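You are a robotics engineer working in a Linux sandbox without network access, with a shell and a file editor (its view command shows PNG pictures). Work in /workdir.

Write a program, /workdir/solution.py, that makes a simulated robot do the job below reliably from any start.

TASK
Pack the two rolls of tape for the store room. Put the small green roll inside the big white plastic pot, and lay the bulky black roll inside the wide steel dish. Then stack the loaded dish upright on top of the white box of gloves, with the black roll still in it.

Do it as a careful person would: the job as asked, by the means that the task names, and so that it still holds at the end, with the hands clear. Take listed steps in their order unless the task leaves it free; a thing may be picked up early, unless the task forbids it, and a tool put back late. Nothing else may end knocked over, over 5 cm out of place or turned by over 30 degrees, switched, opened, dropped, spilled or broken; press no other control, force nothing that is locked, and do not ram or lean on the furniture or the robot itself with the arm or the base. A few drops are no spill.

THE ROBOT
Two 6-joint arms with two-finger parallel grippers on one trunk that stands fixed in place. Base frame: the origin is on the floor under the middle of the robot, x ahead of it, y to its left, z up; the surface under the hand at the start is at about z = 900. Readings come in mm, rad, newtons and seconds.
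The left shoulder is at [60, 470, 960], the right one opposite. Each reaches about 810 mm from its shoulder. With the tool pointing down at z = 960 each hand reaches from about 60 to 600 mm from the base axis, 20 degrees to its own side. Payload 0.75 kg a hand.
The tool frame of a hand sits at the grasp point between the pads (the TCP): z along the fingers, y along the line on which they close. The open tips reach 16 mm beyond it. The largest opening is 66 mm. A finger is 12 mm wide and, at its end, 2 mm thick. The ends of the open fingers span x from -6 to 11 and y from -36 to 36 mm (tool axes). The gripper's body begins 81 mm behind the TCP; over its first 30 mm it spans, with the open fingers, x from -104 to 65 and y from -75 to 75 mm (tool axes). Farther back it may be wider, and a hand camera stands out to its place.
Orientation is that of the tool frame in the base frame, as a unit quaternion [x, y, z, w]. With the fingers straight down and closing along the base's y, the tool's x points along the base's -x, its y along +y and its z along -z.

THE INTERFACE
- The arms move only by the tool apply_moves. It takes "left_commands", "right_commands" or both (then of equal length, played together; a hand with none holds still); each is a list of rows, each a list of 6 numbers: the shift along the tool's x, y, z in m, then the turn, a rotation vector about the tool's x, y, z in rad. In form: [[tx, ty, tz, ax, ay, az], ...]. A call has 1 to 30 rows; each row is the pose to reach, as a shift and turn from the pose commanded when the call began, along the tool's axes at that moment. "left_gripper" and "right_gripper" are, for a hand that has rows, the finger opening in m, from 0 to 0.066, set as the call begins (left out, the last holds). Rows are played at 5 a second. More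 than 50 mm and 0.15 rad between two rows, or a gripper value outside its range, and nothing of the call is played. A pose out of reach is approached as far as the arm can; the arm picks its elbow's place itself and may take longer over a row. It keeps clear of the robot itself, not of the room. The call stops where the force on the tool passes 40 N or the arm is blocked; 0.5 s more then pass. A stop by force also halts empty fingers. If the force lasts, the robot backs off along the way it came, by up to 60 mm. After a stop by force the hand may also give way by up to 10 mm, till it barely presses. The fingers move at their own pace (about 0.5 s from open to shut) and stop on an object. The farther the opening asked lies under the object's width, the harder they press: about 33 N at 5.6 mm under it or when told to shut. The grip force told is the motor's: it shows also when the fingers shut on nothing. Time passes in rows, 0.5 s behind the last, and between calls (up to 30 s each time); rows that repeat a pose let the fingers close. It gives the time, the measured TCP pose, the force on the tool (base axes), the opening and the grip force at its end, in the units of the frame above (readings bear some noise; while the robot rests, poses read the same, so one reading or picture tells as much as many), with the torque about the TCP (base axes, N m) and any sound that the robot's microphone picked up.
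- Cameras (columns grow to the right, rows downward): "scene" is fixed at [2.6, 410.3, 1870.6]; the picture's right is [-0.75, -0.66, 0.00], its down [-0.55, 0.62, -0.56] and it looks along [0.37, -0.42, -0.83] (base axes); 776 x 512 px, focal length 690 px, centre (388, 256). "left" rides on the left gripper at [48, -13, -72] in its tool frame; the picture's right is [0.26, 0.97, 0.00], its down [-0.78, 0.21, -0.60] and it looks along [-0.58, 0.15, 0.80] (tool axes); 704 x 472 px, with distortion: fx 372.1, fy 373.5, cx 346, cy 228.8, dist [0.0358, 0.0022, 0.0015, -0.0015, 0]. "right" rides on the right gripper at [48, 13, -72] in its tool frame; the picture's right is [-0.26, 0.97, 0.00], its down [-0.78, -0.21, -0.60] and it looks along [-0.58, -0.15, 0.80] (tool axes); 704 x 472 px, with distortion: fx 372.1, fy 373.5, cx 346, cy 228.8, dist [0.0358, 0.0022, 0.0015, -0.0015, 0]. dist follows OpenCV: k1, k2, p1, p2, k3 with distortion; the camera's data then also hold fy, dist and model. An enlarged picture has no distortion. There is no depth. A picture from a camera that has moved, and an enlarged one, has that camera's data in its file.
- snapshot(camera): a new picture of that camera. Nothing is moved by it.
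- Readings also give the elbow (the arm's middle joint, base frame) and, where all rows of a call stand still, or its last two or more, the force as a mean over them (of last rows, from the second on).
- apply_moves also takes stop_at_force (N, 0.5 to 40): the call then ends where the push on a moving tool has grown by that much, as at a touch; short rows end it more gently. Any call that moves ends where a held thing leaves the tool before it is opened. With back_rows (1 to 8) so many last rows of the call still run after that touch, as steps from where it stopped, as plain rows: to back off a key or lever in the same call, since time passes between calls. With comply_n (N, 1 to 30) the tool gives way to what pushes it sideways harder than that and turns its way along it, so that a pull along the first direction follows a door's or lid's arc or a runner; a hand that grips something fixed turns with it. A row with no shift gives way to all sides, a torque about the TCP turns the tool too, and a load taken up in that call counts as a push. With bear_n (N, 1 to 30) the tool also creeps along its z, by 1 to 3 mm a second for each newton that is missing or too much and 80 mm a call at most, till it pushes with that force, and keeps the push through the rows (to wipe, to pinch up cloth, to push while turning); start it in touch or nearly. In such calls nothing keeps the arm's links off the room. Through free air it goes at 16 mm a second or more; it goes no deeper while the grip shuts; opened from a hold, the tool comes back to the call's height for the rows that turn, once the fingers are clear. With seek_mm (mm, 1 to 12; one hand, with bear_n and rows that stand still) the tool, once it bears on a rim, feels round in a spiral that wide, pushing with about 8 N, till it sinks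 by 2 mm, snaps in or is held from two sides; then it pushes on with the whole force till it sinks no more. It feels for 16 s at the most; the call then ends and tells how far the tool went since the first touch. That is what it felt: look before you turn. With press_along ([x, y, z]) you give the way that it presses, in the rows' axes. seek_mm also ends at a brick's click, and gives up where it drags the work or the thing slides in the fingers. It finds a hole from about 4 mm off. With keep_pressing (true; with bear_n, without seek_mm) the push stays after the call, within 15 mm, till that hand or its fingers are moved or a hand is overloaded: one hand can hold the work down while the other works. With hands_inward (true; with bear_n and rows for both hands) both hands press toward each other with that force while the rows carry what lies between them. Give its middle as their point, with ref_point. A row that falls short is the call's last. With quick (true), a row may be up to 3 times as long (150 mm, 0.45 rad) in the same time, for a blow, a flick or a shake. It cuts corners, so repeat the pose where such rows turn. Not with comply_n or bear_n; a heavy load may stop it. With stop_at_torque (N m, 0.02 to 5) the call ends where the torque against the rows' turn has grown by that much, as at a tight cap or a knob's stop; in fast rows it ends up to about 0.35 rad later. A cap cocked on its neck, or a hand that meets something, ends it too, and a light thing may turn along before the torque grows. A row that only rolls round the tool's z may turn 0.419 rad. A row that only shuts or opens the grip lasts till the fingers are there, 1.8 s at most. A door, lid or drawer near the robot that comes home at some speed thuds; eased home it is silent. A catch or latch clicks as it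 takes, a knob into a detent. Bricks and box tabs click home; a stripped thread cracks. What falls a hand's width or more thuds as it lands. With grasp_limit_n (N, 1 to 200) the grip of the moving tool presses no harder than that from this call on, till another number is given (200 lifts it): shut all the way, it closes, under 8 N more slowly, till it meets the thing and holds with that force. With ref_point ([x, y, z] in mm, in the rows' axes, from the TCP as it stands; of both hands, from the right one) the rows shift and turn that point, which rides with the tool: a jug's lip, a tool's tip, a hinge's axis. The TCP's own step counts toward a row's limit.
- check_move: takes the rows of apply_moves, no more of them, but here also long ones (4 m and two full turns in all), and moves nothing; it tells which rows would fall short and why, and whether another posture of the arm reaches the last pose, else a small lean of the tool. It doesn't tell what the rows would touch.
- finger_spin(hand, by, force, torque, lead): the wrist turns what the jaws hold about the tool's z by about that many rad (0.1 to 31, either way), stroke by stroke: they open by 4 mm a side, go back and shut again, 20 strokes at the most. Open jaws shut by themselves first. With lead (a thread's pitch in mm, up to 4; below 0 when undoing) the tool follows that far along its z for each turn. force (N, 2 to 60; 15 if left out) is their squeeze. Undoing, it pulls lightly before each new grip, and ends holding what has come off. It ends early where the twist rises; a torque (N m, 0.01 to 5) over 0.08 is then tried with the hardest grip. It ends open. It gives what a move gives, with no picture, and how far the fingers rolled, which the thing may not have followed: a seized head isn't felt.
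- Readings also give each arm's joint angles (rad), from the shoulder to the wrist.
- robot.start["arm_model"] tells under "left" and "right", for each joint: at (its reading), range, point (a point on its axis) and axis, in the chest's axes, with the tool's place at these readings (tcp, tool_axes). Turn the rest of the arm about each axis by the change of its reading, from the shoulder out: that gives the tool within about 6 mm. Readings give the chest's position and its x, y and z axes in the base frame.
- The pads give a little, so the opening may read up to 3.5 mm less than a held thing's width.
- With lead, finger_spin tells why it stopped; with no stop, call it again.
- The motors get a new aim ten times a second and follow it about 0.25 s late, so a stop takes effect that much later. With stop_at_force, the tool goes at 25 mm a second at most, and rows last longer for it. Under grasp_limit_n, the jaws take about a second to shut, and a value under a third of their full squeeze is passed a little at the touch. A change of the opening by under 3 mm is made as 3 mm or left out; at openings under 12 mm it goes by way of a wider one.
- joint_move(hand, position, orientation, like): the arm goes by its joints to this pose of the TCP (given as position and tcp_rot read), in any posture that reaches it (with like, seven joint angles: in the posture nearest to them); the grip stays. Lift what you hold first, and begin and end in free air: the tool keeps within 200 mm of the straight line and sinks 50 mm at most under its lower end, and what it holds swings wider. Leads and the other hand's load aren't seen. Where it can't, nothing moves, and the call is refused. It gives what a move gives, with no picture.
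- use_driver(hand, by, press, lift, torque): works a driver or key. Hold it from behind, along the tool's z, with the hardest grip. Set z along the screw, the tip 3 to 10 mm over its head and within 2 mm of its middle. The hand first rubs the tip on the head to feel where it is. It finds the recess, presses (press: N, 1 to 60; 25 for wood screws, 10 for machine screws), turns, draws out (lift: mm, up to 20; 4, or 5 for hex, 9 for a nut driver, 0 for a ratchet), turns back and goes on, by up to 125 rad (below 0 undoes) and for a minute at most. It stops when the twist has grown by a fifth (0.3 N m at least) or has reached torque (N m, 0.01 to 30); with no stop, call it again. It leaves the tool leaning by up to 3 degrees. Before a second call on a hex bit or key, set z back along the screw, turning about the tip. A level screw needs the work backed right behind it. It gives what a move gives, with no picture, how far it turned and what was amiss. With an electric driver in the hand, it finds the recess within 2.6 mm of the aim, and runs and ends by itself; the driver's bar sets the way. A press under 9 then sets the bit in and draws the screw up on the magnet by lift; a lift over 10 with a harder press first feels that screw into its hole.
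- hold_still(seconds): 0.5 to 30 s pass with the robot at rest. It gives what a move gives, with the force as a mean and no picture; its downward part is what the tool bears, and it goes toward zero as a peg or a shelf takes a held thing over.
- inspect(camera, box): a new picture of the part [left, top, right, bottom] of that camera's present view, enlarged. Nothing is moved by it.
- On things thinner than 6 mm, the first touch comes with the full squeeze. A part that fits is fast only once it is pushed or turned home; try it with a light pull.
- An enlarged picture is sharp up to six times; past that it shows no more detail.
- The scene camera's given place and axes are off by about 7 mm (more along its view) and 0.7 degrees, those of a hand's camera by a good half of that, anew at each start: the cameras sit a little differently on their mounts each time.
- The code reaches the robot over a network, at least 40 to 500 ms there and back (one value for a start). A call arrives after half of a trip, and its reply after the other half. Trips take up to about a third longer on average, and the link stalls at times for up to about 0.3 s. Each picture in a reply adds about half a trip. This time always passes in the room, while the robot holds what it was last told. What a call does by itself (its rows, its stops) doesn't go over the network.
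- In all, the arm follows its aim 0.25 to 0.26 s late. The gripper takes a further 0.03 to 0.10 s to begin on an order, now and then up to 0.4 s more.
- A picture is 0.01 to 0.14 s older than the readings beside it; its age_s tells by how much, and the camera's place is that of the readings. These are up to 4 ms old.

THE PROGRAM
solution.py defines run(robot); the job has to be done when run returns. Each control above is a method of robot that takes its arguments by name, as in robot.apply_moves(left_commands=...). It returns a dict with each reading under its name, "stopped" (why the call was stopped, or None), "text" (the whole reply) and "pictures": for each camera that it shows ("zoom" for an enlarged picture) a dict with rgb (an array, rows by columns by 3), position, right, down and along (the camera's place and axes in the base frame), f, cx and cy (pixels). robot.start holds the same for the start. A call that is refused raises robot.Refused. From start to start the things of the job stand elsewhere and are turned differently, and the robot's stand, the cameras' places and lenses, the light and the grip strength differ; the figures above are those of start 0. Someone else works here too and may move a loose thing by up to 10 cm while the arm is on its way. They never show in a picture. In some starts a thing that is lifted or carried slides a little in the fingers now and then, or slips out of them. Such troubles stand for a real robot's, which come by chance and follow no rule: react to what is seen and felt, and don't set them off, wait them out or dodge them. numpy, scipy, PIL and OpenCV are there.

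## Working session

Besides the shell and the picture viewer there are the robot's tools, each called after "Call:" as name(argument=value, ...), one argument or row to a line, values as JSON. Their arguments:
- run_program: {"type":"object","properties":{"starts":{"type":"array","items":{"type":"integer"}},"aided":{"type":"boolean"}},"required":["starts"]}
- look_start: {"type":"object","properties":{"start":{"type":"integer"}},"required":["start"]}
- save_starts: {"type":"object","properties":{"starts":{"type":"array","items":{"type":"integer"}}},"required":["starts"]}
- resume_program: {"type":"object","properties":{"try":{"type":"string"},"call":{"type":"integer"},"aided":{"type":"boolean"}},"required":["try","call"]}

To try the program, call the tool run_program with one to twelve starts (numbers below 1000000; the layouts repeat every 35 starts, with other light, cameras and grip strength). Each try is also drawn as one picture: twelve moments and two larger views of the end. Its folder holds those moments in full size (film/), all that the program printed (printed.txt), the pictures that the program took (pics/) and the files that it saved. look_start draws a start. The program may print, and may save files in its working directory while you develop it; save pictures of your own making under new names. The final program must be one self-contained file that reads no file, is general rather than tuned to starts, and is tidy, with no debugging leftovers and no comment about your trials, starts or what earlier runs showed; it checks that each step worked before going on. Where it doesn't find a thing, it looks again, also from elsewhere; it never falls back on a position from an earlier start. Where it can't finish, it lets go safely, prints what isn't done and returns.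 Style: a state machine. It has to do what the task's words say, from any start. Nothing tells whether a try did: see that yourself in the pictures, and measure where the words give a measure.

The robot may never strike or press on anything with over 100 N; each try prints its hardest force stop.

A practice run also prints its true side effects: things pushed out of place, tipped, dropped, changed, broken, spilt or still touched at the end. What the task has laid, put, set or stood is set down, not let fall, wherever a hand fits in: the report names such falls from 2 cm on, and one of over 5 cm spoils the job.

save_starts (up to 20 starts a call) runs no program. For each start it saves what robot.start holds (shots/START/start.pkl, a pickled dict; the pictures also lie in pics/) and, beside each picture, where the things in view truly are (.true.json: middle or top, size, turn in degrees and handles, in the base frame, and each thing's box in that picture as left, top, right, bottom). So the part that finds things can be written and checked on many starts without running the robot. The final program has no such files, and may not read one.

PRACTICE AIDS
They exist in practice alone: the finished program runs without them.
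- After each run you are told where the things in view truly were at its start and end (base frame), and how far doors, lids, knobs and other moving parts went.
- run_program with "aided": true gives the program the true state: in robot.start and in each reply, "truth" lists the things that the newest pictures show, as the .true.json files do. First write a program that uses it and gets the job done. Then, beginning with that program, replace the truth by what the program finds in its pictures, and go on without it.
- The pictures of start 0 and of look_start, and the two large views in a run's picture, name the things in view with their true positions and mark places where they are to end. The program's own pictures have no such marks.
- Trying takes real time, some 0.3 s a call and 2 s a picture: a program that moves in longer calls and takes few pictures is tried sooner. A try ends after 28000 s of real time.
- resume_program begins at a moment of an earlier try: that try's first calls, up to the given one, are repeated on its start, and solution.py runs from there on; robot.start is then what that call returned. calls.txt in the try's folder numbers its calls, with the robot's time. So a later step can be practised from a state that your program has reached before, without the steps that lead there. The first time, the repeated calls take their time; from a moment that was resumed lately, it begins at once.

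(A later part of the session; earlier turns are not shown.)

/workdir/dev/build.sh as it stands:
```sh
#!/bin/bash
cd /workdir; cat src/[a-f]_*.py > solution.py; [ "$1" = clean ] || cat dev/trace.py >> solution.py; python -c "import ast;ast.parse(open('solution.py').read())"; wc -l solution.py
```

```bash
cd /workdir && for s in 10508 7019 8767; do echo == $s; grep -E "stage|glance|CARRY|AIM|SET_DOWN|feel|hold gap" runs/060_start$s/trace.txt | cut -c1-170; done; sed -n 1,200p dev/trace.py | grep -n -A12 "stage"
```

```text
== 10508
   feel False 933:3.6/6 924:0.9/6 924:-0.2/5 917:3.3/6 xy [ 0.1 -2.2]
   hold gap 16.5 [648.1 270.3 936.6]  
[58] t115 CARRY green roll left Stance(azimuth=270, side=1, pitch=36)
   glance [-37.5  65.   30. ]
   stage [ 648.1  270.3 1010.3] err [ 3.5 -2.7  1. ] gap 13.6
   stage [ 648.1  270.3 1084. ] err [ 2.1 -1.5 -0. ] gap 13.6
   stage [ 575.6  284.1 1084. ] err [2.2 0.3 5. ] gap 13.6
   stage [ 503.2  297.8 1084. ] err [-2.1  0.2 10.7] gap 13.4
   stage [ 430.7  311.6 1084. ] err [ 0.9 -1.7  5.1] gap 13.4
   stage [ 358.2  325.4 1084. ] err [-0.3  1.4  1.8] gap 13.4
   stage [ 358.2  325.4 1114. ] err [-3.9  1.7 -0.5] gap 13.4
   hold gap 13.4 [ 354.3  327.1 1113.5]  
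[68] t132 AIM green roll left 
   stage [ 372.3  296.3 1113.5] err [-0.9 -0.7  4.8] gap 13.4
   stage [ 390.4  265.5 1084. ] err [-1.7  2.9  1.2] gap 13.4
   hold gap 13.4 [ 388.7  268.4 1085.2]  
[72] t136 SET_DOWN green roll left Stance(azimuth=270, side=1, pitch=0)
   feel False 1071:2.5/7 1061:-5.4/6 1051:-1.4/7 1041:-4.0/5 1019:0.4/4 999:5.1/4 983:6.6/5 973:0.4/6 967:-0.1/6 963:0.5/6 959:-1.3/6 xy [-0.6  0.7]
   hold gap 13.4 [389.8 266.2 957.7]  
   feel False 973:-1.0/8 964:1.4/7 945:0.4/9 938:-1.1/8 xy [0.  1.9]
   hold gap 18.0 [ 335.8 -273.3  967.3]  
[114] t209 CARRY black roll right Stance(azimuth=150, side=1, pitch=-24)
   glance [ 52.5 -90.9   0. ]
   stage [ 335.8 -273.3 1026.1] err [1.6 0.5 0.4] gap 18.0
   stage [ 355.6 -213.9 1026.1] err [-2.4 -2.1  8.3] gap 18.0
   stage [ 375.5 -154.5 1026.1] err [ 1.1 -0.6 -0.2] gap 17.2
   stage [ 395.3  -95.1 1026.1] err [ 0.5  0.7 -2.1] gap 17.2
   stage [ 415.1  -35.7 1026.1] err [ 1.4  1.1 -0.4] gap 17.2
   hold gap 17.2 [ 416.5  -34.6 1025.7]  
[123] t222 AIM black roll right 
   stage [ 329.8  -30.3 1037.7] err [  1.6   5.1 -14. ] gap 17.2
   stage [ 360.    51.2 1037.7] err [-1.  -5.  12.8] gap 17.2
   hold gap 17.2 [ 359.    46.2 1050.5]  
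[128] t228 SET_DOWN black roll right Stance(azimuth=180, side=1, pitch=-24)
   feel True 1022:-1.2/6 1012:-3.0/5 1003:-5.8/4 997:-0.2/2 991:-3.4/3 986:-2.5/2 982:1.1/1 979:-1.6/2 976:1.0/2 973:3.0/-1 970:4.1/3 967:4.2/3 964:5.7/0 961:7.9/9 961:5.
   hold gap 17.2 [358.9  51.8 961.6]  
   feel False 964:2.3/5 956:0.1/6 941:0.9/7 935:1.8/8 xy [0.3 0.8]
   hold gap 3.5 [383.9 115.1 971.8]  
[178] t306 CARRY dish left Stance(azimuth=120, side=-1, pitch=36)
   glance [-50.   0.  30.]
   stage [ 383.9  115.1 1031.7] err [-0.5 -0.1  0. ] gap 3.5
   stage [ 435.8   90.1 1031.7] err [-2.8  2.7 22. ] gap 3.5
   stage [ 487.6   65.  1031.7] err [ 0.4 -1.1  1.6] gap 3.5
   stage [ 525.3  108.5 1031.7] err [  4.   -4.6 -26.3] gap 3.5
   stage [ 563.1  152.1 1031.7] err [ 0.7  2.  -3. ] gap 3.5
   stage [ 563.1  152.1 1061.7] err [-0.9  1.7 -3.1] gap 3.5
   hold gap 3.5 [ 562.2  153.8 1058.6]  
[187] t320 AIM dish left 
   stage [ 587.6  152.9 1058.6] err [-5.   3.9 29.1] gap 3.5
   stage [ 613.1  152.1 1031.7] err [ 1.6 -4.9  1.6] gap 3.5
   hold gap 3.5 [ 614.7  147.2 1033.3]  
[194] t329 SET_DOWN dish left Stance(azimuth=105, side=-1, pitch=36)
   feel True 1023:8.0/-4 1016:14.6/-13 1010:13.6/-10 1005:-0.8/-10 1001:4.2/2 998:1.0/1 995:-0.2/7 992:2.0/0 989:4.5/6 989:4.6/3 986:5.8/12 xy [1.6 0. ]
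   hold gap 2.9 [614.7 152.1 991.5]  
== 7019
   feel False 938:-1.0/7 929:0.6/7 929:-1.6/3 922:1.0/6 xy [ 1.3 -0.7]
   hold gap 13.4 [427.1 269.9 952.7]  
[30] t41 CARRY green roll left Stance(azimuth=60, side=1, pitch=0)
   glance [-50.   0.   0.]
   stage [ 427.1  269.9 1019.3] err [ 2.7 -0.4  0.9] gap 13.4
   stage [ 427.1  269.9 1085.9] err [0.2 0.9 9.2] gap 13.4
   stage [ 397.5  232.8 1085.9] err [ 3.1 -1.7 -3.2] gap 13.4
   stage [ 367.9  195.7 1085.9] err [-1.  -1.7  0.1] gap 13.4
   stage [ 338.3  158.7 1085.9] err [-0.9 -0.6 -1.6] gap 13.4
   stage [ 308.7  121.6 1085.9] err [-0.7  0.  -0.4] gap 13.4
   hold gap 13.4 [ 308.   121.6 1085.5]  
[38] t50 AIM green roll left 
   stage [ 335.9  122.3 1085.9] err [-5.7  3.8  9.9] gap 13.4
   stage [ 363.8  123.1 1085.9] err [ 1.9 -0.8  0.3] gap 13.4
   hold gap 13.4 [ 365.7  122.3 1086.2]  
[45] t56 SET_DOWN green roll left Stance(azimuth=45, side=1, pitch=0)
   feel False 1073:8.4/-5 1063:-1.7/-11 1053:1.5/5 1043:-0.4/-10 1021:0.0/-5 1001:2.5/7 985:-0.1/7 975:1.6/7 969:0.4/6 965:-0.7/6 961:-2.3/12 xy [0.9 0.4]
   hold gap 13.2 [366.3 121.5 958.6]  
   feel False 966:0.1/6 957:-0.3/7 938:0.2/8 931:-0.1/8 xy [-0.   0.6]
   hold gap 19.2 [ 269.9 -283.8  956.2]  
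[79] t108 CARRY black roll right Stance(azimuth=165, side=1, pitch=0)
   glance [ 12.5 -21.7   0. ]
   stage [ 269.9 -283.8 1012.2] err [ 0.4  1.  -1.1] gap 19.2
   stage [ 287.3 -195.5 1012.2] err [-0.1  0.   6.8] gap 19.2
   stage [ 304.6 -107.3 1012.2] err [ 1.5 -1.2 -0.6] gap 19.2
   hold gap 19.2 [ 306.1 -108.5 1011.6]  
[85] t114 AIM black roll right 
   stage [ 292.1  -85.6 1012.2] err [ 0.3  0.4 -0.2] gap 19.2
   hold gap 19.2 [ 292.4  -85.2 1012. ]  
[88] t116 SET_DOWN black roll right Stance(azimuth=180, side=1, pitch=0)
   feel True 996:4.2/5 986:0.3/6 977:0.2/5 971:0.3/5 965:-0.2/5 960:0.0/6 956:-3.1/-2 953:-0.7/2 950:-1.4/4 947:1.0/3 944:1.6/4 941:2.7/10 941:2.4/13 xy [-0.2  0.5]
   hold gap 19.2 [291.9 -85.1 943.6]  
   feel False 957:1.9/5 949:2.3/5 934:0.4/4 928:1.3/5 xy [ 0.5 -1.2]
   hold gap 3.6 [ 280.  -128.9  964.8]  
[129] t172 CARRY dish right Stance(azimuth=210, side=-1, pitch=24)
   glance [ 21.7 -12.5   0. ]
   stage [ 280.  -128.9 1032.4] err [3.6 2.5 0.1] gap 3.6
   stage [ 333.6 -113.3 1032.4] err [-3.3 -1.9 12.6] gap 3.6
   stage [ 387.2  -97.6 1032.4] err [ 0.1 -0.1 -1.7] gap 3.6
   stage [ 440.8  -82.  1032.4] err [ 1.1  1.6 -0.1] gap 3.6
   stage [ 494.4  -66.4 1032.4] err [ 0.9  2.  -2.8] gap 3.6
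   hold gap 3.6 [ 495.3  -64.4 1029.6]  
[136] t181 AIM dish right 
   stage [ 472.7  -53.9 1032.4] err [  6.1   0.4 -20.6] gap 3.6
   hold gap 3.6 [ 478.8  -53.5 1011.8]  
[142] t187 SET_DOWN dish right Stance(azimuth=195, side=-1, pitch=24)
   feel True 1023:9.1/-2 1016:8.4/-13 1010:0.3/-8 1005:-1.0/-13 1001:2.7/3 998:-2.1/3 995:-0.1/1 992:-0.1/6 989:2.7/8 989:2.7/9 xy [-0.6  1.3]
   hold gap 3.4 [472.1 -52.6 992.1]  
== 8767
   feel False 941:1.1/4 932:-3.2/2 932:-1.9/-4 925:6.0/0 xy [ 1.  -0.4]
   hold gap 13.8 [603.8 240.4 963.7]  
[39] t75 CARRY green roll left Stance(azimuth=255, side=-1, pitch=-12)
   glance [-25.   43.3   0. ]
   stage [ 603.8  240.4 1025.8] err [  2.7  -2.  -20.7] gap 13.8
   stage [ 603.8  240.4 1088. ] err [ 2.7 -0.3 -3.8] gap 13.8
   stage [ 557.4  261.6 1088. ] err [ 0.8 -2.7 10.7] gap 13.8
   stage [ 511.   282.8 1088. ] err [0.9 0.2 3.9] gap 13.8
   stage [ 464.6  304.  1088. ] err [-1.  -0.6  4.2] gap 13.8
   stage [ 418.1  325.1 1088. ] err [1.1 2.  3. ] gap 13.8
   hold gap 13.8 [ 419.2  327.1 1091. ]  
[47] t88 AIM green roll left 
   stage [ 431.1  305.3 1091. ] err [-7.9  3.2  7.9] gap 13.8
   stage [ 443.1  283.5 1088. ] err [2.  1.6 0.4] gap 13.8
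   hold gap 13.8 [ 445.1  285.1 1088.4]  
[51] t93 SET_DOWN green roll left Stance(azimuth=240, side=-1, pitch=0)
   feel False 1075:-1.8/8 1065:-5.8/7 1055:-4.1/7 1045:-1.5/7 1023:2.5/6 1003:3.8/4 987:10.1/6 977:-1.2/5 971:1.1/8 967:0.1/7 963:-0.9/7 xy [0.  0.5]
   hold gap 13.4 [443.1 284.  962.1]  
   feel False 968:-0.7/5 959:0.5/7 940:1.0/6 933:-0.4/6 xy [ 0.5 -0.4]
   hold gap 18.9 [ 365.1 -327.2  953.7]  
[88] t166 CARRY black roll right Stance(azimuth=225, side=-1, pitch=0)
   glance [ 0. 25.  0.]
   stage [ 365.1 -327.2 1014.5] err [ 1.   2.1 -0.5] gap 18.9
   stage [ 360.  -267.1 1014.5] err [-1.3 -1.7 11.7] gap 18.9
   stage [ 354.8 -207.1 1014.5] err [ 0.8 -1.3 -1.2] gap 18.9
   stage [ 349.7 -147.  1014.5] err [ 0.4  0.8 -1.6] gap 18.2
   stage [ 344.6  -86.9 1014.5] err [ 0.1 -1.  -1.3] gap 18.2
   hold gap 18.2 [ 344.7  -87.9 1013.2]  
[96] t177 AIM black roll right 
   stage [ 344.6 -111.9 1014.5] err [  1.4   4.9 -13.8] gap 17.6
   hold gap 17.6 [ 346.  -107.  1000.7]  
[100] t181 SET_DOWN black roll right Stance(azimuth=255, side=-1, pitch=0)
   feel True 998:1.3/2 988:3.4/2 979:7.0/3 973:7.5/2 967:-0.4/4 962:0.7/4 958:-1.7/0 955:0.7/3 952:0.3/5 949:0.5/8 946:3.4/12 946:3.0/13 xy [ 2.  -0.9]
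   hold gap 17.6 [ 346.6 -112.8  949.5]  
   feel False 964:2.7/5 955:3.0/5 941:1.0/7 934:-1.6/6 xy [0.1 0.9]
   hold gap 4.5 [292.2 -34.1 984.6]  
[145] t263 CARRY dish left Stance(azimuth=150, side=1, pitch=24)
   glance [25.  43.3  0. ]
   feel False 964:6.0/6 956:-1.3/5 941:-2.1/6 935:0.1/7 xy [-0.4 -0.8]
   hold gap 3.5 [291.  -26.  969.7]  
[177] t328 CARRY dish left Stance(azimuth=150, side=1, pitch=24)
   glance [25.  43.3  0. ]
   stage [ 291.  -26. 1039.] err [ 1.9 -3.9  0.4] gap 3.5
   stage [ 353.4    9.  1039. ] err [ 0.5 -1.7  7.8] gap 3.5
   stage [ 415.9   44.  1039. ] err [-4.4  4.3 14.2] gap 3.5
   stage [ 478.3   79.  1039. ] err [-0.8  0.1  5.4] gap 3.5
   stage [ 540.8  114.  1039. ] err [ 0.6 -0.2 -1.8] gap 2.6
   hold gap 2.6 [ 541.4  113.8 1037.2]  
[184] t340 AIM dish left 
   stage [ 528.6   92.3 1039. ] err [1.9 1.7 0.2] gap 2.6
   stage [ 515.8   70.7 1039. ] err [-1.  -0.2  0.5] gap 2.6
   hold gap 2.6 [ 514.8   70.5 1039.5]  
[187] t343 SET_DOWN dish left Stance(azimuth=180, side=1, pitch=24)
   feel True 1030:2.4/-10 1023:1.7/-7 1017:-2.4/-10 1012:-0.3/-7 1008:2.6/3 1005:-0.7/1 1002:1.9/3 999:4.3/11 999:4.2/8 xy [ 0.  -1.1]
   hold gap 2.6 [ 515.8   69.6 1003.2]  
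79:    if _sys._getframe(2).f_code.co_name=='convey': print('   stage',t[0].position,'err',s.pose.position-t[0].position,'gap %.1f'%s.gap)
80-_wrap(Arm,'move',after=_mv)
81-_osh=Job.see_hold
82-def _sh(self):
83-    b=self.arm.pose.place_in_base(self.stance.held); o=self.stance.held; _S['hf']=[]; _osh(self)
84-    if _S['hf']:
85-        f=max(_S['hf'],key=lambda f:f.outline)
86-        print('   [%d] held'%_S['n'],_fmt(f),'turn %.1f'%angle_between(f.up,b.up),'d',f.foot-b.foot,'USED' if o is not self.stance.held else '',_tr(BLACK))
87-Job.see_hold=_sh
88-_wrap(Job,'set_down',before=lambda s:print('   tip %.1f %.1f'%tuple(s.errand._tip(s.arm,s.bench.places[DISH],s.stance,h) for h in (66,0))) if s.errand.thing is BLACK else None)
89-_orun=run
90-def run(robot):
91-    import io,contextlib
```

```bash
cd /workdir && dev/build.sh clean && awk 'length>120' solution.py | wc -l; grep -n -i -E "trial|earlier run|debug|truth|open\(|pickle|imwrite|np\.load|sleep|TODO" solution.py; grep -n "print(" solution.py; grep -n "#" solution.py; grep -n -i "start" solution.py | cut -c1-150; cp solution.py dev/final_061.py; md5sum solution.py
```

```text
2035 solution.py
0
497:            trial = place_of(x)
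498:            return ((view.project(trial.rotation.apply(points) + trial.foot) - targets) * normals).sum(axis=1)
824:            trial = Pose(pose.position, self.leaned(pose.rotation, pose.position, lean))
825:            slack = self.slack(trial, most_roll=np.inf)
827:                best, most = trial, slack
1611:                print(f"While {self.errand.words}: {trouble}.")
1618:        print("Not done: " + "; ".join(missing) + "." if missing else "All done.")
62:# ---------------------------------------------------------------------------------- pictures
180:# ------------------------------------------------------------------------------------ shapes
409:# ----------------------------------------------------------------------------------- fitting
559:# ---------------------------------------------------------------------- the hand in its camera
648:# -------------------------------------------------------------------------------------- arms
929:# ------------------------------------------------------------------------------------- bench
1164:# ----------------------------------------------------------------------------------- errands
1407:# ---------------------------------------------------------------------------------- planning
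1569:# ----------------------------------------------------------------------------- state machine
1624:    # The states.
1818:    # Moving.
1849:    # Checking.
1864:    # Looking.
299:        return [np.vstack([radius * heading(start + np.array([0, 15, 30])) + height * UP for radius, height in corners])
300:                for start in range(0, 360, 30)]
469:def refine(view, shape, start, height_play, tilt_play, reach=5.0):
470:    """Fit the thing's edges to the picture; height and tilt are held near the start by their play."""
471:    pivot = start.at(shape.height)
472:    base = start.rotation
477:        return Place(pivot + x[:3] - shape.height * up, up, start.turn + x[5])
713:        self.readings = robot.start
731:        start = link.robot.start
732:        model = start["arm_model"][name]
734:        self.shoulder = shoulder + start["chest position"]
738:        self.camera.calibrate(start["pictures"][name])
947:        self.scene = View(link.robot.start["pictures"]["scene"])
1521:        start, points = self.arm.pose, np.vstack([hand_points(errand.grip.wall), load])
1523:        middle = self.arm.between(start, goal, 2, errand.may_lean)[0]
1524:        aside = np.cross(UP, heading(bearing(goal.position - start.position)))
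1531:            height = max(start.position[2], level) + rise
1535:            waypoints = [reachable(p.at_height(height)) for p in (start, middle.moved(detour * aside), goal)]
1537:            poses = [p for a, b in zip([start] + waypoints, waypoints)
9a36ce3a89e29b4560eef03d85e6f0f9  solution.py
```

Call:
run_program(
  starts=[10500,10501,10503,10505,10506,10509,10510,10516,10521,10522,10524,10526],
)

```text
start 10500: the program ran to its end; ended at 251 s after 159 calls; force stops 0; side effects: none; picture: runs/061_start10500/film.png
truly, at the start (base frame, mm): insulating tape middle [630.0, 272.0, 909.0], turned -135.0 degrees; waste water pot middle [354.0, 149.0, 965.0], turned 116.0 degrees; duct tape middle [311.0, -222.0, 924.0], turned -86.0 degrees; parts dish top [390.0, -30.0, 914.0], turned -90.0 degrees; steel parts dish middle [390.0, -30.0, 921.0], turned -90.0 degrees; box of nitrile gloves middle [540.0, 70.0, 933.0], turned -90.0 degrees; coarse filter middle [565.0, -455.0, 950.0], turned -99.0 degrees; beaker middle [550.0, 400.0, 947.0], turned -90.0 degrees; absolute filter middle [545.0, -360.0, 950.0], turned -86.0 degrees; salt pot middle [570.0, 510.0, 930.0], turned -90.0 degrees; weighing dish middle [530.0, 615.0, 912.0], turned -90.0 degrees; clogged filter middle [570.0, -270.0, 950.0], turned -77.0 degrees; flask of salt water middle [690.0, 390.0, 972.0], turned -90.0 degrees; memory card middle [530.0, -180.0, 902.0], turned -78.0 degrees
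truly, at the end (base frame, mm): insulating tape middle [361.0, 162.0, 913.0], turned -162.0 degrees; waste water pot middle [354.0, 149.0, 965.0], turned 116.0 degrees; duct tape middle [529.0, 78.0, 1004.0], turned -118.0 degrees; parts dish top [528.0, 82.0, 980.0], turned -137.0 degrees; steel parts dish middle [528.0, 82.0, 987.0], turned -137.0 degrees; box of nitrile gloves middle [533.0, 77.0, 933.0], turned -89.0 degrees; beaker middle [550.0, 400.0, 947.0], turned -90.0 degrees; coarse filter middle [565.0, -455.0, 950.0], turned -99.0 degrees; absolute filter middle [545.0, -360.0, 950.0], turned -86.0 degrees; salt pot middle [570.0, 510.0, 930.0], turned -90.0 degrees; weighing dish middle [530.0, 615.0, 912.0], turned -90.0 degrees; clogged filter middle [570.0, -270.0, 950.0], turned -77.0 degrees
truly, parts that move: cleaner spray trigger turns from 0 (shut) to 20 (open) degrees: -0 at the start, -0 to -0 on the way, -0 at the end; generator switch turns from -12 (shut) to 12 (open) degrees: -12 at the start, -12 to -12 on the way, -12 at the end; generator head turns from 0 (shut) to 100 (open) degrees: -0 at the start, -0 to -0 on the way, -0 at the end; top drawer slides from 0 (shut) to 475 (open) mm: 0 at the start, 0 to 0 on the way, 0 at the end; fan switch turns from -12 (shut) to 12 (open) degrees: -12 at the start, -12 to -12 on the way, -12 at the end; fan speed dial turns from -120 (shut) to 120 (open) degrees: -120 at the start, -120 to -120 on the way, -120 at the end; second drawer slides from 0 (shut) to 475 (open) mm: 0 at the start, 0 to 0 on the way, 0 at the end
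All done.

start 10501: the program ran to its end; ended at 284 s after 192 calls; force stops 0; side effects: none; picture: runs/061_start10501/film.png
truly, at the start (base frame, mm): insulating tape middle [596.0, 307.0, 909.0], turned 6.0 degrees; waste water pot middle [446.0, 262.0, 965.0], turned -7.0 degrees; duct tape middle [297.0, -221.0, 924.0], turned -43.0 degrees; parts dish top [361.0, -14.0, 914.0], turned 124.0 degrees; steel parts dish middle [361.0, -14.0, 921.0], turned 124.0 degrees; box of nitrile gloves middle [540.0, 70.0, 933.0], turned -90.0 degrees; coarse filter middle [565.0, -455.0, 950.0], turned -99.0 degrees; beaker middle [550.0, 400.0, 947.0], turned -90.0 degrees; absolute filter middle [545.0, -360.0, 950.0], turned -86.0 degrees; salt pot middle [570.0, 510.0, 930.0], turned -90.0 degrees; weighing dish middle [530.0, 615.0, 912.0], turned -90.0 degrees; clogged filter middle [570.0, -270.0, 950.0], turned -77.0 degrees; flask of salt water middle [690.0, 390.0, 972.0], turned -90.0 degrees; memory card middle [530.0, -180.0, 902.0], turned -78.0 degrees
truly, at the end (base frame, mm): waste water pot middle [446.0, 262.0, 965.0], turned -7.0 degrees; duct tape middle [536.0, 76.0, 1004.0], turned -11.0 degrees; parts dish top [533.0, 75.0, 980.0], turned 139.0 degrees; steel parts dish middle [533.0, 75.0, 987.0], turned 139.0 degrees; box of nitrile gloves middle [540.0, 70.0, 933.0], turned -90.0 degrees; beaker middle [550.0, 400.0, 947.0], turned -90.0 degrees; salt pot middle [570.0, 510.0, 930.0], turned -90.0 degrees; weighing dish middle [530.0, 615.0, 912.0], turned -90.0 degrees; coarse filter middle [565.0, -455.0, 950.0], turned -99.0 degrees
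truly, parts that move: cleaner spray trigger turns from 0 (shut) to 20 (open) degrees: -0 at the start, -0 to -0 on the way, -0 at the end; lab balance tare button slides from 0 (shut) to 2 (open) mm: -0 at the start, -0 to -0 on the way, -0 at the end; generator head turns from 0 (shut) to 100 (open) degrees: -0 at the start, -0 to -0 on the way, -0 at the end; generator switch turns from -12 (shut) to 12 (open) degrees: -12 at the start, -12 to -12 on the way, -12 at the end; top drawer slides from 0 (shut) to 475 (open) mm: 0 at the start, 0 to 0 on the way, 0 at the end; fan speed dial turns from -120 (shut) to 120 (open) degrees: -120 at the start, -120 to -120 on the way, -120 at the end; fan switch turns from -12 (shut) to 12 (open) degrees: -12 at the start, -12 to -12 on the way, -12 at the end; second drawer slides from 0 (shut) to 475 (open) mm: 0 at the start, 0 to 0 on the way, 0 at the end
While putting the green roll inside the pot: the green roll is no longer under the hand.
All done.

start 10503: the program ran to its end; ended at 293 s after 168 calls; force stops 0; side effects: none; picture: runs/061_start10503/film.png
truly, at the start (base frame, mm): insulating tape middle [457.0, 373.0, 909.0], turned -62.0 degrees; waste water pot middle [303.0, 209.0, 965.0], turned -26.0 degrees; duct tape middle [304.0, -313.0, 924.0], turned -96.0 degrees; parts dish top [355.0, -65.0, 914.0], turned 42.0 degrees; steel parts dish middle [355.0, -65.0, 921.0], turned 42.0 degrees; box of nitrile gloves middle [540.0, 70.0, 933.0], turned -90.0 degrees; coarse filter middle [565.0, -455.0, 950.0], turned -99.0 degrees; beaker middle [550.0, 400.0, 947.0], turned -90.0 degrees; absolute filter middle [545.0, -360.0, 950.0], turned -86.0 degrees; salt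 pot middle [570.0, 510.0, 930.0], turned -90.0 degrees; weighing dish middle [530.0, 615.0, 912.0], turned -90.0 degrees; clogged filter middle [570.0, -270.0, 950.0], turned -77.0 degrees; memory card middle [530.0, -180.0, 902.0], turned -78.0 degrees
truly, at the end (base frame, mm): waste water pot middle [303.0, 209.0, 965.0], turned -26.0 degrees; duct tape middle [539.0, 77.0, 1004.0], turned -60.0 degrees; steel parts dish middle [536.0, 77.0, 987.0], turned 57.0 degrees; box of nitrile gloves middle [539.0, 70.0, 933.0], turned -90.0 degrees; coarse filter middle [565.0, -455.0, 950.0], turned -99.0 degrees; absolute filter middle [545.0, -360.0, 950.0], turned -86.0 degrees; clogged filter middle [570.0, -270.0, 950.0], turned -77.0 degrees
truly, parts that move: cleaner spray trigger turns from 0 (shut) to 20 (open) degrees: -0 at the start, -0 to -0 on the way, -0 at the end; lab balance tare button slides from 0 (shut) to 2 (open) mm: -0 at the start, -0 to -0 on the way, -0 at the end; generator switch turns from -12 (shut) to 12 (open) degrees: -12 at the start, -12 to -12 on the way, -12 at the end; generator head turns from 0 (shut) to 100 (open) degrees: -0 at the start, -0 to -0 on the way, -0 at the end; top drawer slides from 0 (shut) to 475 (open) mm: 0 at the start, 0 to 0 on the way, 0 at the end; fan switch turns from -12 (shut) to 12 (open) degrees: -12 at the start, -12 to -12 on the way, -12 at the end; fan speed dial turns from -120 (shut) to 120 (open) degrees: -120 at the start, -120 to -120 on the way, -120 at the end; second drawer slides from 0 (shut) to 475 (open) mm: 0 at the start, 0 to 0 on the way, 0 at the end
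All done.

start 10505: the program ran to its end; ended at 258 s after 170 calls; force stops 0; side effects: none; picture: runs/061_start10505/film.png
truly, at the start (base frame, mm): insulating tape middle [639.0, 170.0, 909.0], turned 48.0 degrees; waste water pot middle [306.0, 145.0, 965.0], turned -136.0 degrees; duct tape middle [349.0, -350.0, 924.0], turned -171.0 degrees; parts dish top [308.0, -55.0, 914.0], turned -13.0 degrees; steel parts dish middle [308.0, -55.0, 921.0], turned -13.0 degrees; box of nitrile gloves middle [540.0, -30.0, 933.0], turned -90.0 degrees; absolute filter middle [545.0, -460.0, 950.0], turned -86.0 degrees; weighing dish middle [530.0, 515.0, 912.0], turned -90.0 degrees; coarse filter middle [565.0, -555.0, 950.0], turned -99.0 degrees; clogged filter middle [570.0, -370.0, 950.0], turned -77.0 degrees; salt pot middle [570.0, 410.0, 930.0], turned -90.0 degrees; beaker middle [550.0, 300.0, 947.0], turned -90.0 degrees; spare jar middle [430.0, 750.0, 939.0], turned -90.0 degrees; memory card middle [530.0, -280.0, 902.0], turned -78.0 degrees; stirring spoon middle [590.0, 660.0, 907.0], turned -83.0 degrees
truly, at the end (base frame, mm): insulating tape middle [314.0, 160.0, 913.0], turned 10.0 degrees; waste water pot middle [306.0, 145.0, 965.0], turned -136.0 degrees; duct tape middle [529.0, -31.0, 1004.0], turned -158.0 degrees; parts dish top [526.0, -31.0, 980.0], turned -25.0 degrees; steel parts dish middle [526.0, -31.0, 987.0], turned -25.0 degrees; box of nitrile gloves middle [537.0, -31.0, 933.0], turned -90.0 degrees; absolute filter middle [545.0, -460.0, 950.0], turned -86.0 degrees; coarse filter middle [565.0, -555.0, 950.0], turned -99.0 degrees; clogged filter middle [570.0, -370.0, 950.0],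 turned -77.0 degrees; memory card middle [530.0, -280.0, 902.0], turned -78.0 degrees; weighing dish middle [530.0, 515.0, 912.0], turned -90.0 degrees
truly, parts that move: lab oven heat dial turns from 0 (shut) to 270 (open) degrees: 0 at the start, 0 to 0 on the way, 0 at the end; cleaner spray trigger turns from 0 (shut) to 20 (open) degrees: -0 at the start, -0 to -0 on the way, -0 at the end; generator head turns from 0 (shut) to 100 (open) degrees: -0 at the start, -0 to -0 on the way, -0 at the end; generator switch turns from -12 (shut) to 12 (open) degrees: -12 at the start, -12 to -12 on the way, -12 at the end; top drawer slides from 0 (shut) to 475 (open) mm: 0 at the start, 0 to 0 on the way, 0 at the end; fan switch turns from -12 (shut) to 12 (open) degrees: -12 at the start, -12 to -12 on the way, -12 at the end; fan speed dial turns from -120 (shut) to 120 (open) degrees: -120 at the start, -120 to -120 on the way, -120 at the end; second drawer slides from 0 (shut) to 475 (open) mm: 0 at the start, 0 to 0 on the way, 0 at the end
All done.

start 10506: the program ran to its end; ended at 236 s after 165 calls; force stops 0; side effects: none; picture: runs/061_start10506/film.png
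truly, at the start (base frame, mm): insulating tape middle [453.0, 320.0, 909.0], turned -52.0 degrees; waste water pot middle [347.0, 104.0, 965.0], turned 5.0 degrees; duct tape middle [362.0, -282.0, 924.0], turned -35.0 degrees; parts dish top [305.0, -68.0, 914.0], turned -8.0 degrees; steel parts dish middle [305.0, -68.0, 921.0], turned -8.0 degrees; box of nitrile gloves middle [568.0, 85.0, 933.0], turned -83.0 degrees; absolute filter middle [545.0, -410.0, 950.0], turned -86.0 degrees; coarse filter middle [565.0, -505.0, 950.0], turned -99.0 degrees; weighing dish middle [530.0, 565.0, 912.0], turned -90.0 degrees; beaker middle [550.0, 350.0, 947.0], turned -90.0 degrees; salt pot middle [570.0, 460.0, 930.0], turned -90.0 degrees; clogged filter middle [570.0, -320.0, 950.0], turned -77.0 degrees; spare jar middle [430.0, 800.0, 939.0], turned -90.0 degrees; memory card middle [530.0, -230.0, 902.0], turned -78.0 degrees; stirring spoon middle [590.0, 710.0, 907.0], turned -83.0 degrees
truly, at the end (base frame, mm): insulating tape middle [351.0, 117.0, 913.0], turned -51.0 degrees; waste water pot middle [346.0, 104.0, 965.0], turned 5.0 degrees; duct tape middle [553.0, 84.0, 1004.0], turned -13.0 degrees; parts dish top [554.0, 87.0, 980.0], turned -16.0 degrees; steel parts dish middle [554.0, 87.0, 987.0], turned -16.0 degrees; box of nitrile gloves middle [565.0, 86.0, 933.0], turned -83.0 degrees; absolute filter middle [545.0, -410.0, 950.0], turned -86.0 degrees; coarse filter middle [565.0, -505.0, 950.0], turned -99.0 degrees; weighing dish middle [530.0, 565.0, 912.0], turned -90.0 degrees; beaker middle [550.0, 350.0, 947.0], turned -90.0 degrees; salt pot middle [570.0, 460.0, 930.0], turned -90.0 degrees; clogged filter middle [570.0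, -320.0, 950.0], turned -77.0 degrees; memory card middle [530.0, -230.0, 902.0], turned -78.0 degrees
truly, parts that move: cleaner spray trigger turns from 0 (shut) to 20 (open) degrees: -0 at the start, -0 to -0 on the way, -0 at the end; lab balance tare button slides from 0 (shut) to 2 (open) mm: -0 at the start, -0 to -0 on the way, -0 at the end; generator switch turns from -12 (shut) to 12 (open) degrees: -12 at the start, -12 to -12 on the way, -12 at the end; generator head turns from 0 (shut) to 100 (open) degrees: -0 at the start, -0 to -0 on the way, -0 at the end; top drawer slides from 0 (shut) to 475 (open) mm: 0 at the start, 0 to 0 on the way, 0 at the end; fan speed dial turns from -120 (shut) to 120 (open) degrees: -120 at the start, -120 to -120 on the way, -120 at the end; second drawer slides from 0 (shut) to 475 (open) mm: 0 at the start, 0 to 0 on the way, 0 at the end; fan switch turns from -12 (shut) to 12 (open) degrees: -12 at the start, -12 to -12 on the way, -12 at the end
All done.

start 10509: the program ran to its end; ended at 261 s after 174 calls; force stops 0; side effects: none; picture: runs/061_start10509/film.png
truly, at the start (base frame, mm): insulating tape middle [655.0, 202.0, 909.0], turned 105.0 degrees; waste water pot middle [363.0, 143.0, 965.0], turned 74.0 degrees; duct tape middle [359.0, -338.0, 924.0], turned 92.0 degrees; parts dish top [336.0, -70.0, 914.0], turned 11.0 degrees; steel parts dish middle [336.0, -70.0, 921.0], turned 11.0 degrees; box of nitrile gloves middle [590.0, 20.0, 933.0], turned -90.0 degrees; absolute filter middle [595.0, -410.0, 950.0], turned -86.0 degrees; coarse filter middle [615.0, -505.0, 950.0], turned -99.0 degrees; weighing dish middle [580.0, 565.0, 912.0], turned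 -90.0 degrees; beaker middle [600.0, 350.0, 947.0], turned -90.0 degrees; salt pot middle [620.0, 460.0, 930.0], turned -90.0 degrees; clogged filter middle [620.0, -320.0, 950.0], turned -77.0 degrees; spare jar middle [480.0, 800.0, 939.0], turned -90.0 degrees; memory card middle [580.0, -230.0, 902.0], turned -78.0 degrees
truly, at the end (base frame, mm): insulating tape middle [370.0, 161.0, 913.0], turned 62.0 degrees; waste water pot middle [363.0, 143.0, 965.0], turned 74.0 degrees; duct tape middle [581.0, 37.0, 1004.0], turned 137.0 degrees; steel parts dish middle [578.0, 34.0, 987.0], turned 22.0 degrees; box of nitrile gloves middle [589.0, 20.0, 933.0], turned -90.0 degrees; weighing dish middle [580.0, 565.0, 912.0], turned -90.0 degrees; beaker middle [600.0, 350.0, 947.0], turned -90.0 degrees; salt pot middle [620.0, 460.0, 930.0], turned -90.0 degrees; spare jar middle [480.0, 800.0, 939.0], turned -90.0 degrees
truly, parts that move: cleaner spray trigger turns from 0 (shut) to 20 (open) degrees: -0 at the start, -0 to -0 on the way, -0 at the end; generator switch turns from -12 (shut) to 12 (open) degrees: -12 at the start, -12 to -12 on the way, -12 at the end; generator head turns from 0 (shut) to 100 (open) degrees: -0 at the start, -0 to -0 on the way, -0 at the end; top drawer slides from 0 (shut) to 475 (open) mm: 0 at the start, 0 to 0 on the way, 0 at the end; second drawer slides from 0 (shut) to 475 (open) mm: 0 at the start, 0 to 0 on the way, 0 at the end; fan switch turns from -12 (shut) to 12 (open) degrees: -12 at the start, -12 to -12 on the way, -12 at the end
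All done.

start 10510: the program ran to its end; ended at 231 s after 173 calls; force stops 0; side effects: none; picture: runs/061_start10510/film.png
truly, at the start (base frame, mm): insulating tape middle [586.0, 192.0, 909.0], turned -44.0 degrees; waste water pot middle [312.0, 84.0, 965.0], turned -107.0 degrees; duct tape middle [359.0, -366.0, 924.0], turned -62.0 degrees; parts dish top [333.0, -105.0, 914.0], turned -167.0 degrees; steel parts dish middle [333.0, -105.0, 921.0], turned -167.0 degrees; box of nitrile gloves middle [532.0, 17.0, 933.0], turned 88.0 degrees; absolute filter middle [545.0, -460.0, 950.0], turned -86.0 degrees; weighing dish middle [530.0, 515.0, 912.0], turned -90.0 degrees; coarse filter middle [565.0, -555.0, 950.0], turned -99.0 degrees; clogged filter middle [570.0, -370.0, 950.0], turned -77.0 degrees; salt pot middle [570.0, 410.0, 930.0], turned -90.0 degrees; beaker middle [550.0, 300.0, 947.0], turned -90.0 degrees; spare jar middle [430.0, 750.0, 939.0], turned -90.0 degrees; memory card middle [530.0, -280.0, 902.0], turned -78.0 degrees; stirring spoon middle [590.0, 660.0, 907.0], turned -83.0 degrees
truly, at the end (base frame, mm): insulating tape middle [326.0, 98.0, 913.0], turned -56.0 degrees; waste water pot middle [310.0, 86.0, 965.0], turned -107.0 degrees; duct tape middle [523.0, 3.0, 1004.0], turned -52.0 degrees; parts dish top [521.0, 5.0, 980.0], turned -179.0 degrees; steel parts dish middle [521.0, 5.0, 987.0], turned -179.0 degrees; box of nitrile gloves middle [531.0, 16.0, 933.0], turned 88.0 degrees; absolute filter middle [545.0, -460.0, 950.0], turned -86.0 degrees; weighing dish middle [530.0, 515.0, 912.0], turned -90.0 degrees; coarse filter middle [565.0, -555.0, 950.0], turned -99.0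 degrees; clogged filter middle [570.0, -370.0, 950.0], turned -77.0 degrees; salt pot middle [570.0, 410.0, 930.0], turned -90.0 degrees; beaker middle [550.0, 300.0, 947.0], turned -90.0 degrees; memory card middle [530.0, -280.0, 902.0], turned -78.0 degrees
truly, parts that move: lab balance tare button slides from 0 (shut) to 2 (open) mm: -0 at the start, -0 to -0 on the way, -0 at the end; cleaner spray trigger turns from 0 (shut) to 20 (open) degrees: -0 at the start, -0 to -0 on the way, -0 at the end; generator head turns from 0 (shut) to 100 (open) degrees: -0 at the start, -0 to -0 on the way, -0 at the end; generator switch turns from -12 (shut) to 12 (open) degrees: -12 at the start, -12 to -12 on the way, -12 at the end; top drawer slides from 0 (shut) to 475 (open) mm: 0 at the start, 0 to 0 on the way, 0 at the end; fan speed dial turns from -120 (shut) to 120 (open) degrees: -120 at the start, -120 to -120 on the way, -120 at the end; second drawer slides from 0 (shut) to 475 (open) mm: 0 at the start, 0 to 0 on the way, 0 at the end; fan switch turns from -12 (shut) to 12 (open) degrees: -12 at the start, -12 to -12 on the way, -12 at the end
All done.

start 10516: the program ran to its end; ended at 297 s after 161 calls; force stops 0; side effects: none; picture: runs/061_start10516/film.png
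truly, at the start (base frame, mm): insulating tape middle [464.0, 148.0, 909.0], turned -167.0 degrees; waste water pot middle [334.0, 199.0, 965.0], turned 114.0 degrees; duct tape middle [352.0, -282.0, 924.0], turned -91.0 degrees; parts dish top [361.0, -22.0, 914.0], turned -134.0 degrees; steel parts dish middle [361.0, -22.0, 921.0], turned -134.0 degrees; box of nitrile gloves middle [590.0, 20.0, 933.0], turned -90.0 degrees; absolute filter middle [595.0, -410.0, 950.0], turned -86.0 degrees; coarse filter middle [615.0, -505.0, 950.0], turned -99.0 degrees; weighing dish middle [580.0, 565.0, 912.0], turned -90.0 degrees; beaker middle [600.0, 350.0, 947.0], turned -90.0 degrees; salt pot middle [620.0, 460.0, 930.0], turned -90.0 degrees; clogged filter middle [620.0, -320.0, 950.0], turned -77.0 degrees; spare jar middle [480.0, 800.0, 939.0], turned -90.0 degrees; memory card middle [580.0, -230.0, 902.0], turned -78.0 degrees
truly, at the end (base frame, mm): insulating tape middle [321.0, 193.0, 913.0], turned 179.0 degrees; waste water pot middle [335.0, 199.0, 965.0], turned 114.0 degrees; duct tape middle [578.0, 41.0, 1004.0], turned -76.0 degrees; parts dish top [575.0, 39.0, 980.0], turned -131.0 degrees; steel parts dish middle [575.0, 39.0, 987.0], turned -131.0 degrees; box of nitrile gloves middle [589.0, 21.0, 933.0], turned -90.0 degrees; absolute filter middle [595.0, -410.0, 950.0], turned -86.0 degrees; coarse filter middle [615.0, -505.0, 950.0], turned -99.0 degrees; weighing dish middle [580.0, 565.0, 912.0], turned -90.0 degrees; beaker middle [600.0, 350.0, 947.0], turned -90.0 degrees; salt pot middle [620.0, 460.0, 930.0], turned -90.0 degrees; clogged filter middle [620.0, -320.0, 950.0], turned -77.0 degrees; spare jar middle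 [480.0, 800.0, 939.0], turned -90.0 degrees
truly, parts that move: generator switch turns from -12 (shut) to 12 (open) degrees: -12 at the start, -12 to -12 on the way, -12 at the end; cleaner spray trigger turns from 0 (shut) to 20 (open) degrees: -0 at the start, -0 to -0 on the way, -0 at the end; generator head turns from 0 (shut) to 100 (open) degrees: -0 at the start, -0 to -0 on the way, -0 at the end; top drawer slides from 0 (shut) to 475 (open) mm: 0 at the start, 0 to 0 on the way, 0 at the end; fan speed dial turns from -120 (shut) to 120 (open) degrees: -120 at the start, -120 to -120 on the way, -120 at the end; second drawer slides from 0 (shut) to 475 (open) mm: 0 at the start, 0 to 0 on the way, 0 at the end; fan switch turns from -12 (shut) to 12 (open) degrees: -12 at the start, -12 to -12 on the way, -12 at the end
All done.

start 10521: the program ran to its end; ended at 519 s after 309 calls; force stops 1, the hardest at 40 N; side effects: waste jug was pushed out of place; picture: runs/061_start10521/film.png
truly, at the start (base frame, mm): insulating tape middle [483.0, 333.0, 909.0], turned 10.0 degrees; waste water pot middle [522.0, 218.0, 965.0], turned -175.0 degrees; duct tape middle [320.0, -296.0, 924.0], turned -105.0 degrees; parts dish top [391.0, -94.0, 914.0], turned 167.0 degrees; steel parts dish middle [391.0, -94.0, 921.0], turned 167.0 degrees; box of nitrile gloves middle [590.0, 20.0, 933.0], turned -90.0 degrees; absolute filter middle [595.0, -410.0, 950.0], turned -86.0 degrees; coarse filter middle [615.0, -505.0, 950.0], turned -99.0 degrees; weighing dish middle [580.0, 565.0, 912.0], turned -90.0 degrees; beaker middle [600.0, 350.0, 947.0], turned -90.0 degrees; salt pot middle [620.0, 460.0, 930.0], turned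 -90.0 degrees; clogged filter middle [620.0, -320.0, 950.0], turned -77.0 degrees; spare jar middle [480.0, 800.0, 939.0], turned -90.0 degrees; memory card middle [580.0, -230.0, 902.0], turned -78.0 degrees
truly, at the end (base frame, mm): waste water pot middle [571.0, 197.0, 965.0], turned -178.0 degrees; duct tape middle [574.0, 25.0, 1004.0], turned -78.0 degrees; steel parts dish middle [570.0, 22.0, 987.0], turned 171.0 degrees; box of nitrile gloves middle [586.0, 22.0, 933.0], turned -90.0 degrees; absolute filter middle [595.0, -410.0, 950.0], turned -86.0 degrees; coarse filter middle [615.0, -505.0, 950.0], turned -99.0 degrees; clogged filter middle [620.0, -320.0, 950.0], turned -77.0 degrees
truly, parts that move: generator switch turns from -12 (shut) to 12 (open) degrees: -12 at the start, -12 to -12 on the way, -12 at the end; generator head turns from 0 (shut) to 100 (open) degrees: -0 at the start, -0 to -0 on the way, -0 at the end; top drawer slides from 0 (shut) to 475 (open) mm: 0 at the start, 0 to 0 on the way, 0 at the end; second drawer slides from 0 (shut) to 475 (open) mm: 0 at the start, 0 to 0 on the way, 0 at the end; fan speed dial turns from -120 (shut) to 120 (open) degrees: -120 at the start, -120 to -120 on the way, -120 at the end; fan switch turns from -12 (shut) to 12 (open) degrees: -12 at the start, -12 to -12 on the way, -12 at the end
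While putting the green roll inside the pot: the green roll has not come to rest at the height expected.
While stacking the loaded dish on the box of gloves: the box of gloves is not seen under the hand.
While stacking the loaded dish on the box of gloves: the left arm was stopped: stopped in row 4 (left hand): the force on the tool passed its limit at 40 N (the readings are from after the stop); the commanded pose is now the measured one.
All done.

start 10522: the program ran to its end; ended at 318 s after 166 calls; force stops 0; side effects: none; picture: runs/061_start10522/film.png
truly, at the start (base frame, mm): insulating tape middle [549.0, 310.0, 909.0], turned -9.0 degrees; waste water pot middle [417.0, 169.0, 965.0], turned 167.0 degrees; duct tape middle [438.0, -355.0, 924.0], turned 17.0 degrees; parts dish top [406.0, -19.0, 914.0], turned 111.0 degrees; steel parts dish middle [406.0, -19.0, 921.0], turned 111.0 degrees; box of nitrile gloves middle [590.0, 70.0, 933.0], turned -90.0 degrees; absolute filter middle [595.0, -360.0, 950.0], turned -86.0 degrees; beaker middle [600.0, 400.0, 947.0], turned -90.0 degrees; coarse filter middle [615.0, -455.0, 950.0], turned -99.0 degrees; salt pot middle [620.0, 510.0, 930.0], turned -90.0 degrees; weighing dish middle [580.0, 615.0, 912.0], turned -90.0 degrees; clogged filter middle [620.0, -270.0, 950.0], turned -77.0 degrees
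truly, at the end (base frame, mm): insulating tape middle [419.0, 190.0, 913.0], turned 2.0 degrees; waste water pot middle [417.0, 169.0, 965.0], turned 167.0 degrees; duct tape middle [575.0, 100.0, 1004.0], turned 23.0 degrees; parts dish top [573.0, 104.0, 980.0], turned 88.0 degrees; steel parts dish middle [573.0, 104.0, 987.0], turned 88.0 degrees; box of nitrile gloves middle [591.0, 71.0, 933.0], turned -90.0 degrees; coarse filter middle [615.0, -455.0, 950.0], turned -99.0 degrees; beaker middle [600.0, 400.0, 947.0], turned -90.0 degrees; absolute filter middle [595.0, -360.0, 950.0], turned -86.0 degrees; salt pot middle [620.0, 510.0, 930.0], turned -90.0 degrees; weighing dish middle [580.0, 615.0, 912.0], turned -90.0 degrees; clogged filter middle [620.0, -270.0, 950.0], turned -77.0 degrees
truly, parts that move: generator switch turns from -12 (shut) to 12 (open) degrees: -12 at the start, -12 to -12 on the way, -12 at the end; generator head turns from 0 (shut) to 100 (open) degrees: -0 at the start, -0 to -0 on the way, -0 at the end; cleaner spray trigger turns from 0 (shut) to 20 (open) degrees: -0 at the start, -0 to -0 on the way, -0 at the end; top drawer slides from 0 (shut) to 475 (open) mm: 0 at the start, 0 to 0 on the way, 0 at the end; fan switch turns from -12 (shut) to 12 (open) degrees: -12 at the start, -12 to -12 on the way, -12 at the end; fan speed dial turns from -120 (shut) to 120 (open) degrees: -120 at the start, -120 to -120 on the way, -120 at the end; second drawer slides from 0 (shut) to 475 (open) mm: 0 at the start, 0 to 0 on the way, 0 at the end
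All done.

start 10524: the program ran to its end; ended at 366 s after 197 calls; force stops 0; side effects: none; picture: runs/061_start10524/film.png
truly, at the start (base frame, mm): insulating tape middle [564.0, 261.0, 909.0], turned 6.0 degrees; waste water pot middle [396.0, 244.0, 965.0], turned -143.0 degrees; duct tape middle [321.0, -255.0, 924.0], turned -8.0 degrees; parts dish top [411.0, -82.0, 914.0], turned 106.0 degrees; steel parts dish middle [411.0, -82.0, 921.0], turned 106.0 degrees; box of nitrile gloves middle [590.0, 20.0, 933.0], turned -90.0 degrees; absolute filter middle [595.0, -410.0, 950.0], turned -86.0 degrees; coarse filter middle [615.0, -505.0, 950.0], turned -99.0 degrees; weighing dish middle [580.0, 565.0, 912.0], turned -90.0 degrees; beaker middle [600.0, 350.0, 947.0], turned -90.0 degrees; salt pot middle [620.0, 460.0, 930.0], turned -90.0 degrees; clogged filter middle [620.0, -320.0, 950.0], turned -77.0 degrees; spare jar middle [480.0, 800.0, 939.0], turned -90.0 degrees; memory card middle [580.0, -230.0, 902.0], turned -78.0 degrees
truly, at the end (base frame, mm): insulating tape middle [394.0, 261.0, 913.0], turned 5.0 degrees; waste water pot middle [396.0, 244.0, 965.0], turned -143.0 degrees; duct tape middle [586.0, 34.0, 1004.0], turned 26.0 degrees; parts dish top [583.0, 32.0, 980.0], turned 123.0 degrees; steel parts dish middle [583.0, 32.0, 987.0], turned 123.0 degrees; box of nitrile gloves middle [590.0, 20.0, 933.0], turned -90.0 degrees; absolute filter middle [595.0, -410.0, 950.0], turned -86.0 degrees; coarse filter middle [615.0, -505.0, 950.0], turned -99.0 degrees; clogged filter middle [620.0, -320.0, 950.0], turned -77.0 degrees; weighing dish middle [580.0, 565.0, 912.0], turned -90.0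 degrees
truly, parts that move: generator switch turns from -12 (shut) to 12 (open) degrees: -12 at the start, -12 to -12 on the way, -12 at the end; generator head turns from 0 (shut) to 100 (open) degrees: -0 at the start, -0 to -0 on the way, -0 at the end; top drawer slides from 0 (shut) to 475 (open) mm: 0 at the start, 0 to 0 on the way, 0 at the end; fan switch turns from -12 (shut) to 12 (open) degrees: -12 at the start, -12 to -12 on the way, -12 at the end; fan speed dial turns from -120 (shut) to 120 (open) degrees: -120 at the start, -120 to -120 on the way, -120 at the end; second drawer slides from 0 (shut) to 475 (open) mm: 0 at the start, 0 to 0 on the way, 0 at the end
While stacking the loaded dish on the box of gloves: the left arm was stopped: stopped in row 5 (left hand): the held thing left the tool; the commanded pose is now the measured one.
All done.

start 10526: the program ran to its end; ended at 243 s after 168 calls; force stops 0; side effects: waste jug was pushed out of place; picture: runs/061_start10526/film.png
truly, at the start (base frame, mm): insulating tape middle [399.0, 147.0, 909.0], turned 138.0 degrees; waste water pot middle [385.0, 20.0, 965.0], turned 4.0 degrees; duct tape middle [379.0, -448.0, 924.0], turned 53.0 degrees; parts dish top [313.0, -179.0, 914.0], turned 133.0 degrees; steel parts dish middle [313.0, -179.0, 921.0], turned 133.0 degrees; box of nitrile gloves middle [552.0, -18.0, 933.0], turned -75.0 degrees; spare jar middle [430.0, 650.0, 939.0], turned -90.0 degrees; absolute filter middle [545.0, -560.0, 950.0], turned -86.0 degrees; clogged filter middle [570.0, -470.0, 950.0], turned -77.0 degrees; weighing dish middle [530.0, 415.0, 912.0], turned -90.0 degrees; memory card middle [530.0, -380.0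, 902.0], turned -78.0 degrees; coarse filter middle [565.0, -655.0, 950.0], turned -99.0 degrees; salt pot middle [570.0, 310.0, 930.0], turned -90.0 degrees; stirring spoon middle [590.0, 560.0, 907.0], turned -83.0 degrees; lab oven heat dial middle [559.0, 725.0, 972.0], turned to 0.0 degrees (shut 0.0, open 270.0); ink pad middle [350.0, 800.0, 908.0], turned -90.0 degrees
truly, at the end (base frame, mm): insulating tape middle [361.0, 56.0, 913.0], turned 109.0 degrees; waste water pot middle [350.0, 63.0, 965.0], turned 7.0 degrees; duct tape middle [553.0, -25.0, 1004.0], turned 72.0 degrees; parts dish top [548.0, -24.0, 980.0], turned 112.0 degrees; steel parts dish middle [548.0, -24.0, 987.0], turned 112.0 degrees; box of nitrile gloves middle [549.0, -21.0, 933.0], turned -75.0 degrees; spare jar middle [430.0, 650.0, 939.0], turned -90.0 degrees; absolute filter middle [545.0, -560.0, 950.0], turned -86.0 degrees; clogged filter middle [570.0, -470.0, 950.0], turned -77.0 degrees; weighing dish middle [530.0, 415.0, 912.0], turned -90.0 degrees; memory card middle [530.0, -380.0, 902.0], turned -78.0 degrees; coarse filter middle [565.0, -655.0, 950.0], turned -99.0 degrees; salt pot middle [570.0, 310.0, 930.0], turned -90.0 degrees; stirring spoon middle [590.0, 560.0, 907.0], turned -83.0 degrees; lab oven heat dial middle [559.0, 725.0, 972.0], turned to 0.0 degrees (shut 0.0, open 270.0); memory card middle [620.0, -365.0, 902.0], turned -107.0 degrees
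truly, parts that move: lab oven heat dial turns from 0 (shut) to 270 (open) degrees: 0 at the start, 0 to 0 on the way, 0 at the end; top drawer slides from 0 (shut) to 475 (open) mm: 0 at the start, 0 to 0 on the way, 0 at the end; generator switch turns from -12 (shut) to 12 (open) degrees: -12 at the start, -12 to -12 on the way, -12 at the end; cleaner spray trigger turns from 0 (shut) to 20 (open) degrees: -0 at the start, -0 to -0 on the way, -0 at the end; fan speed dial turns from -120 (shut) to 120 (open) degrees: -120 at the start, -120 to -120 on the way, -120 at the end; fan switch turns from -12 (shut) to 12 (open) degrees: -12 at the start, -12 to -12 on the way, -12 at the end; second drawer slides from 0 (shut) to 475 (open) mm: 0 at the start, 0 to 0 on the way, 0 at the end; generator head turns from 0 (shut) to 100 (open) degrees: -0 at the start, -0 to -0 on the way, -0 at the end
All done.
```

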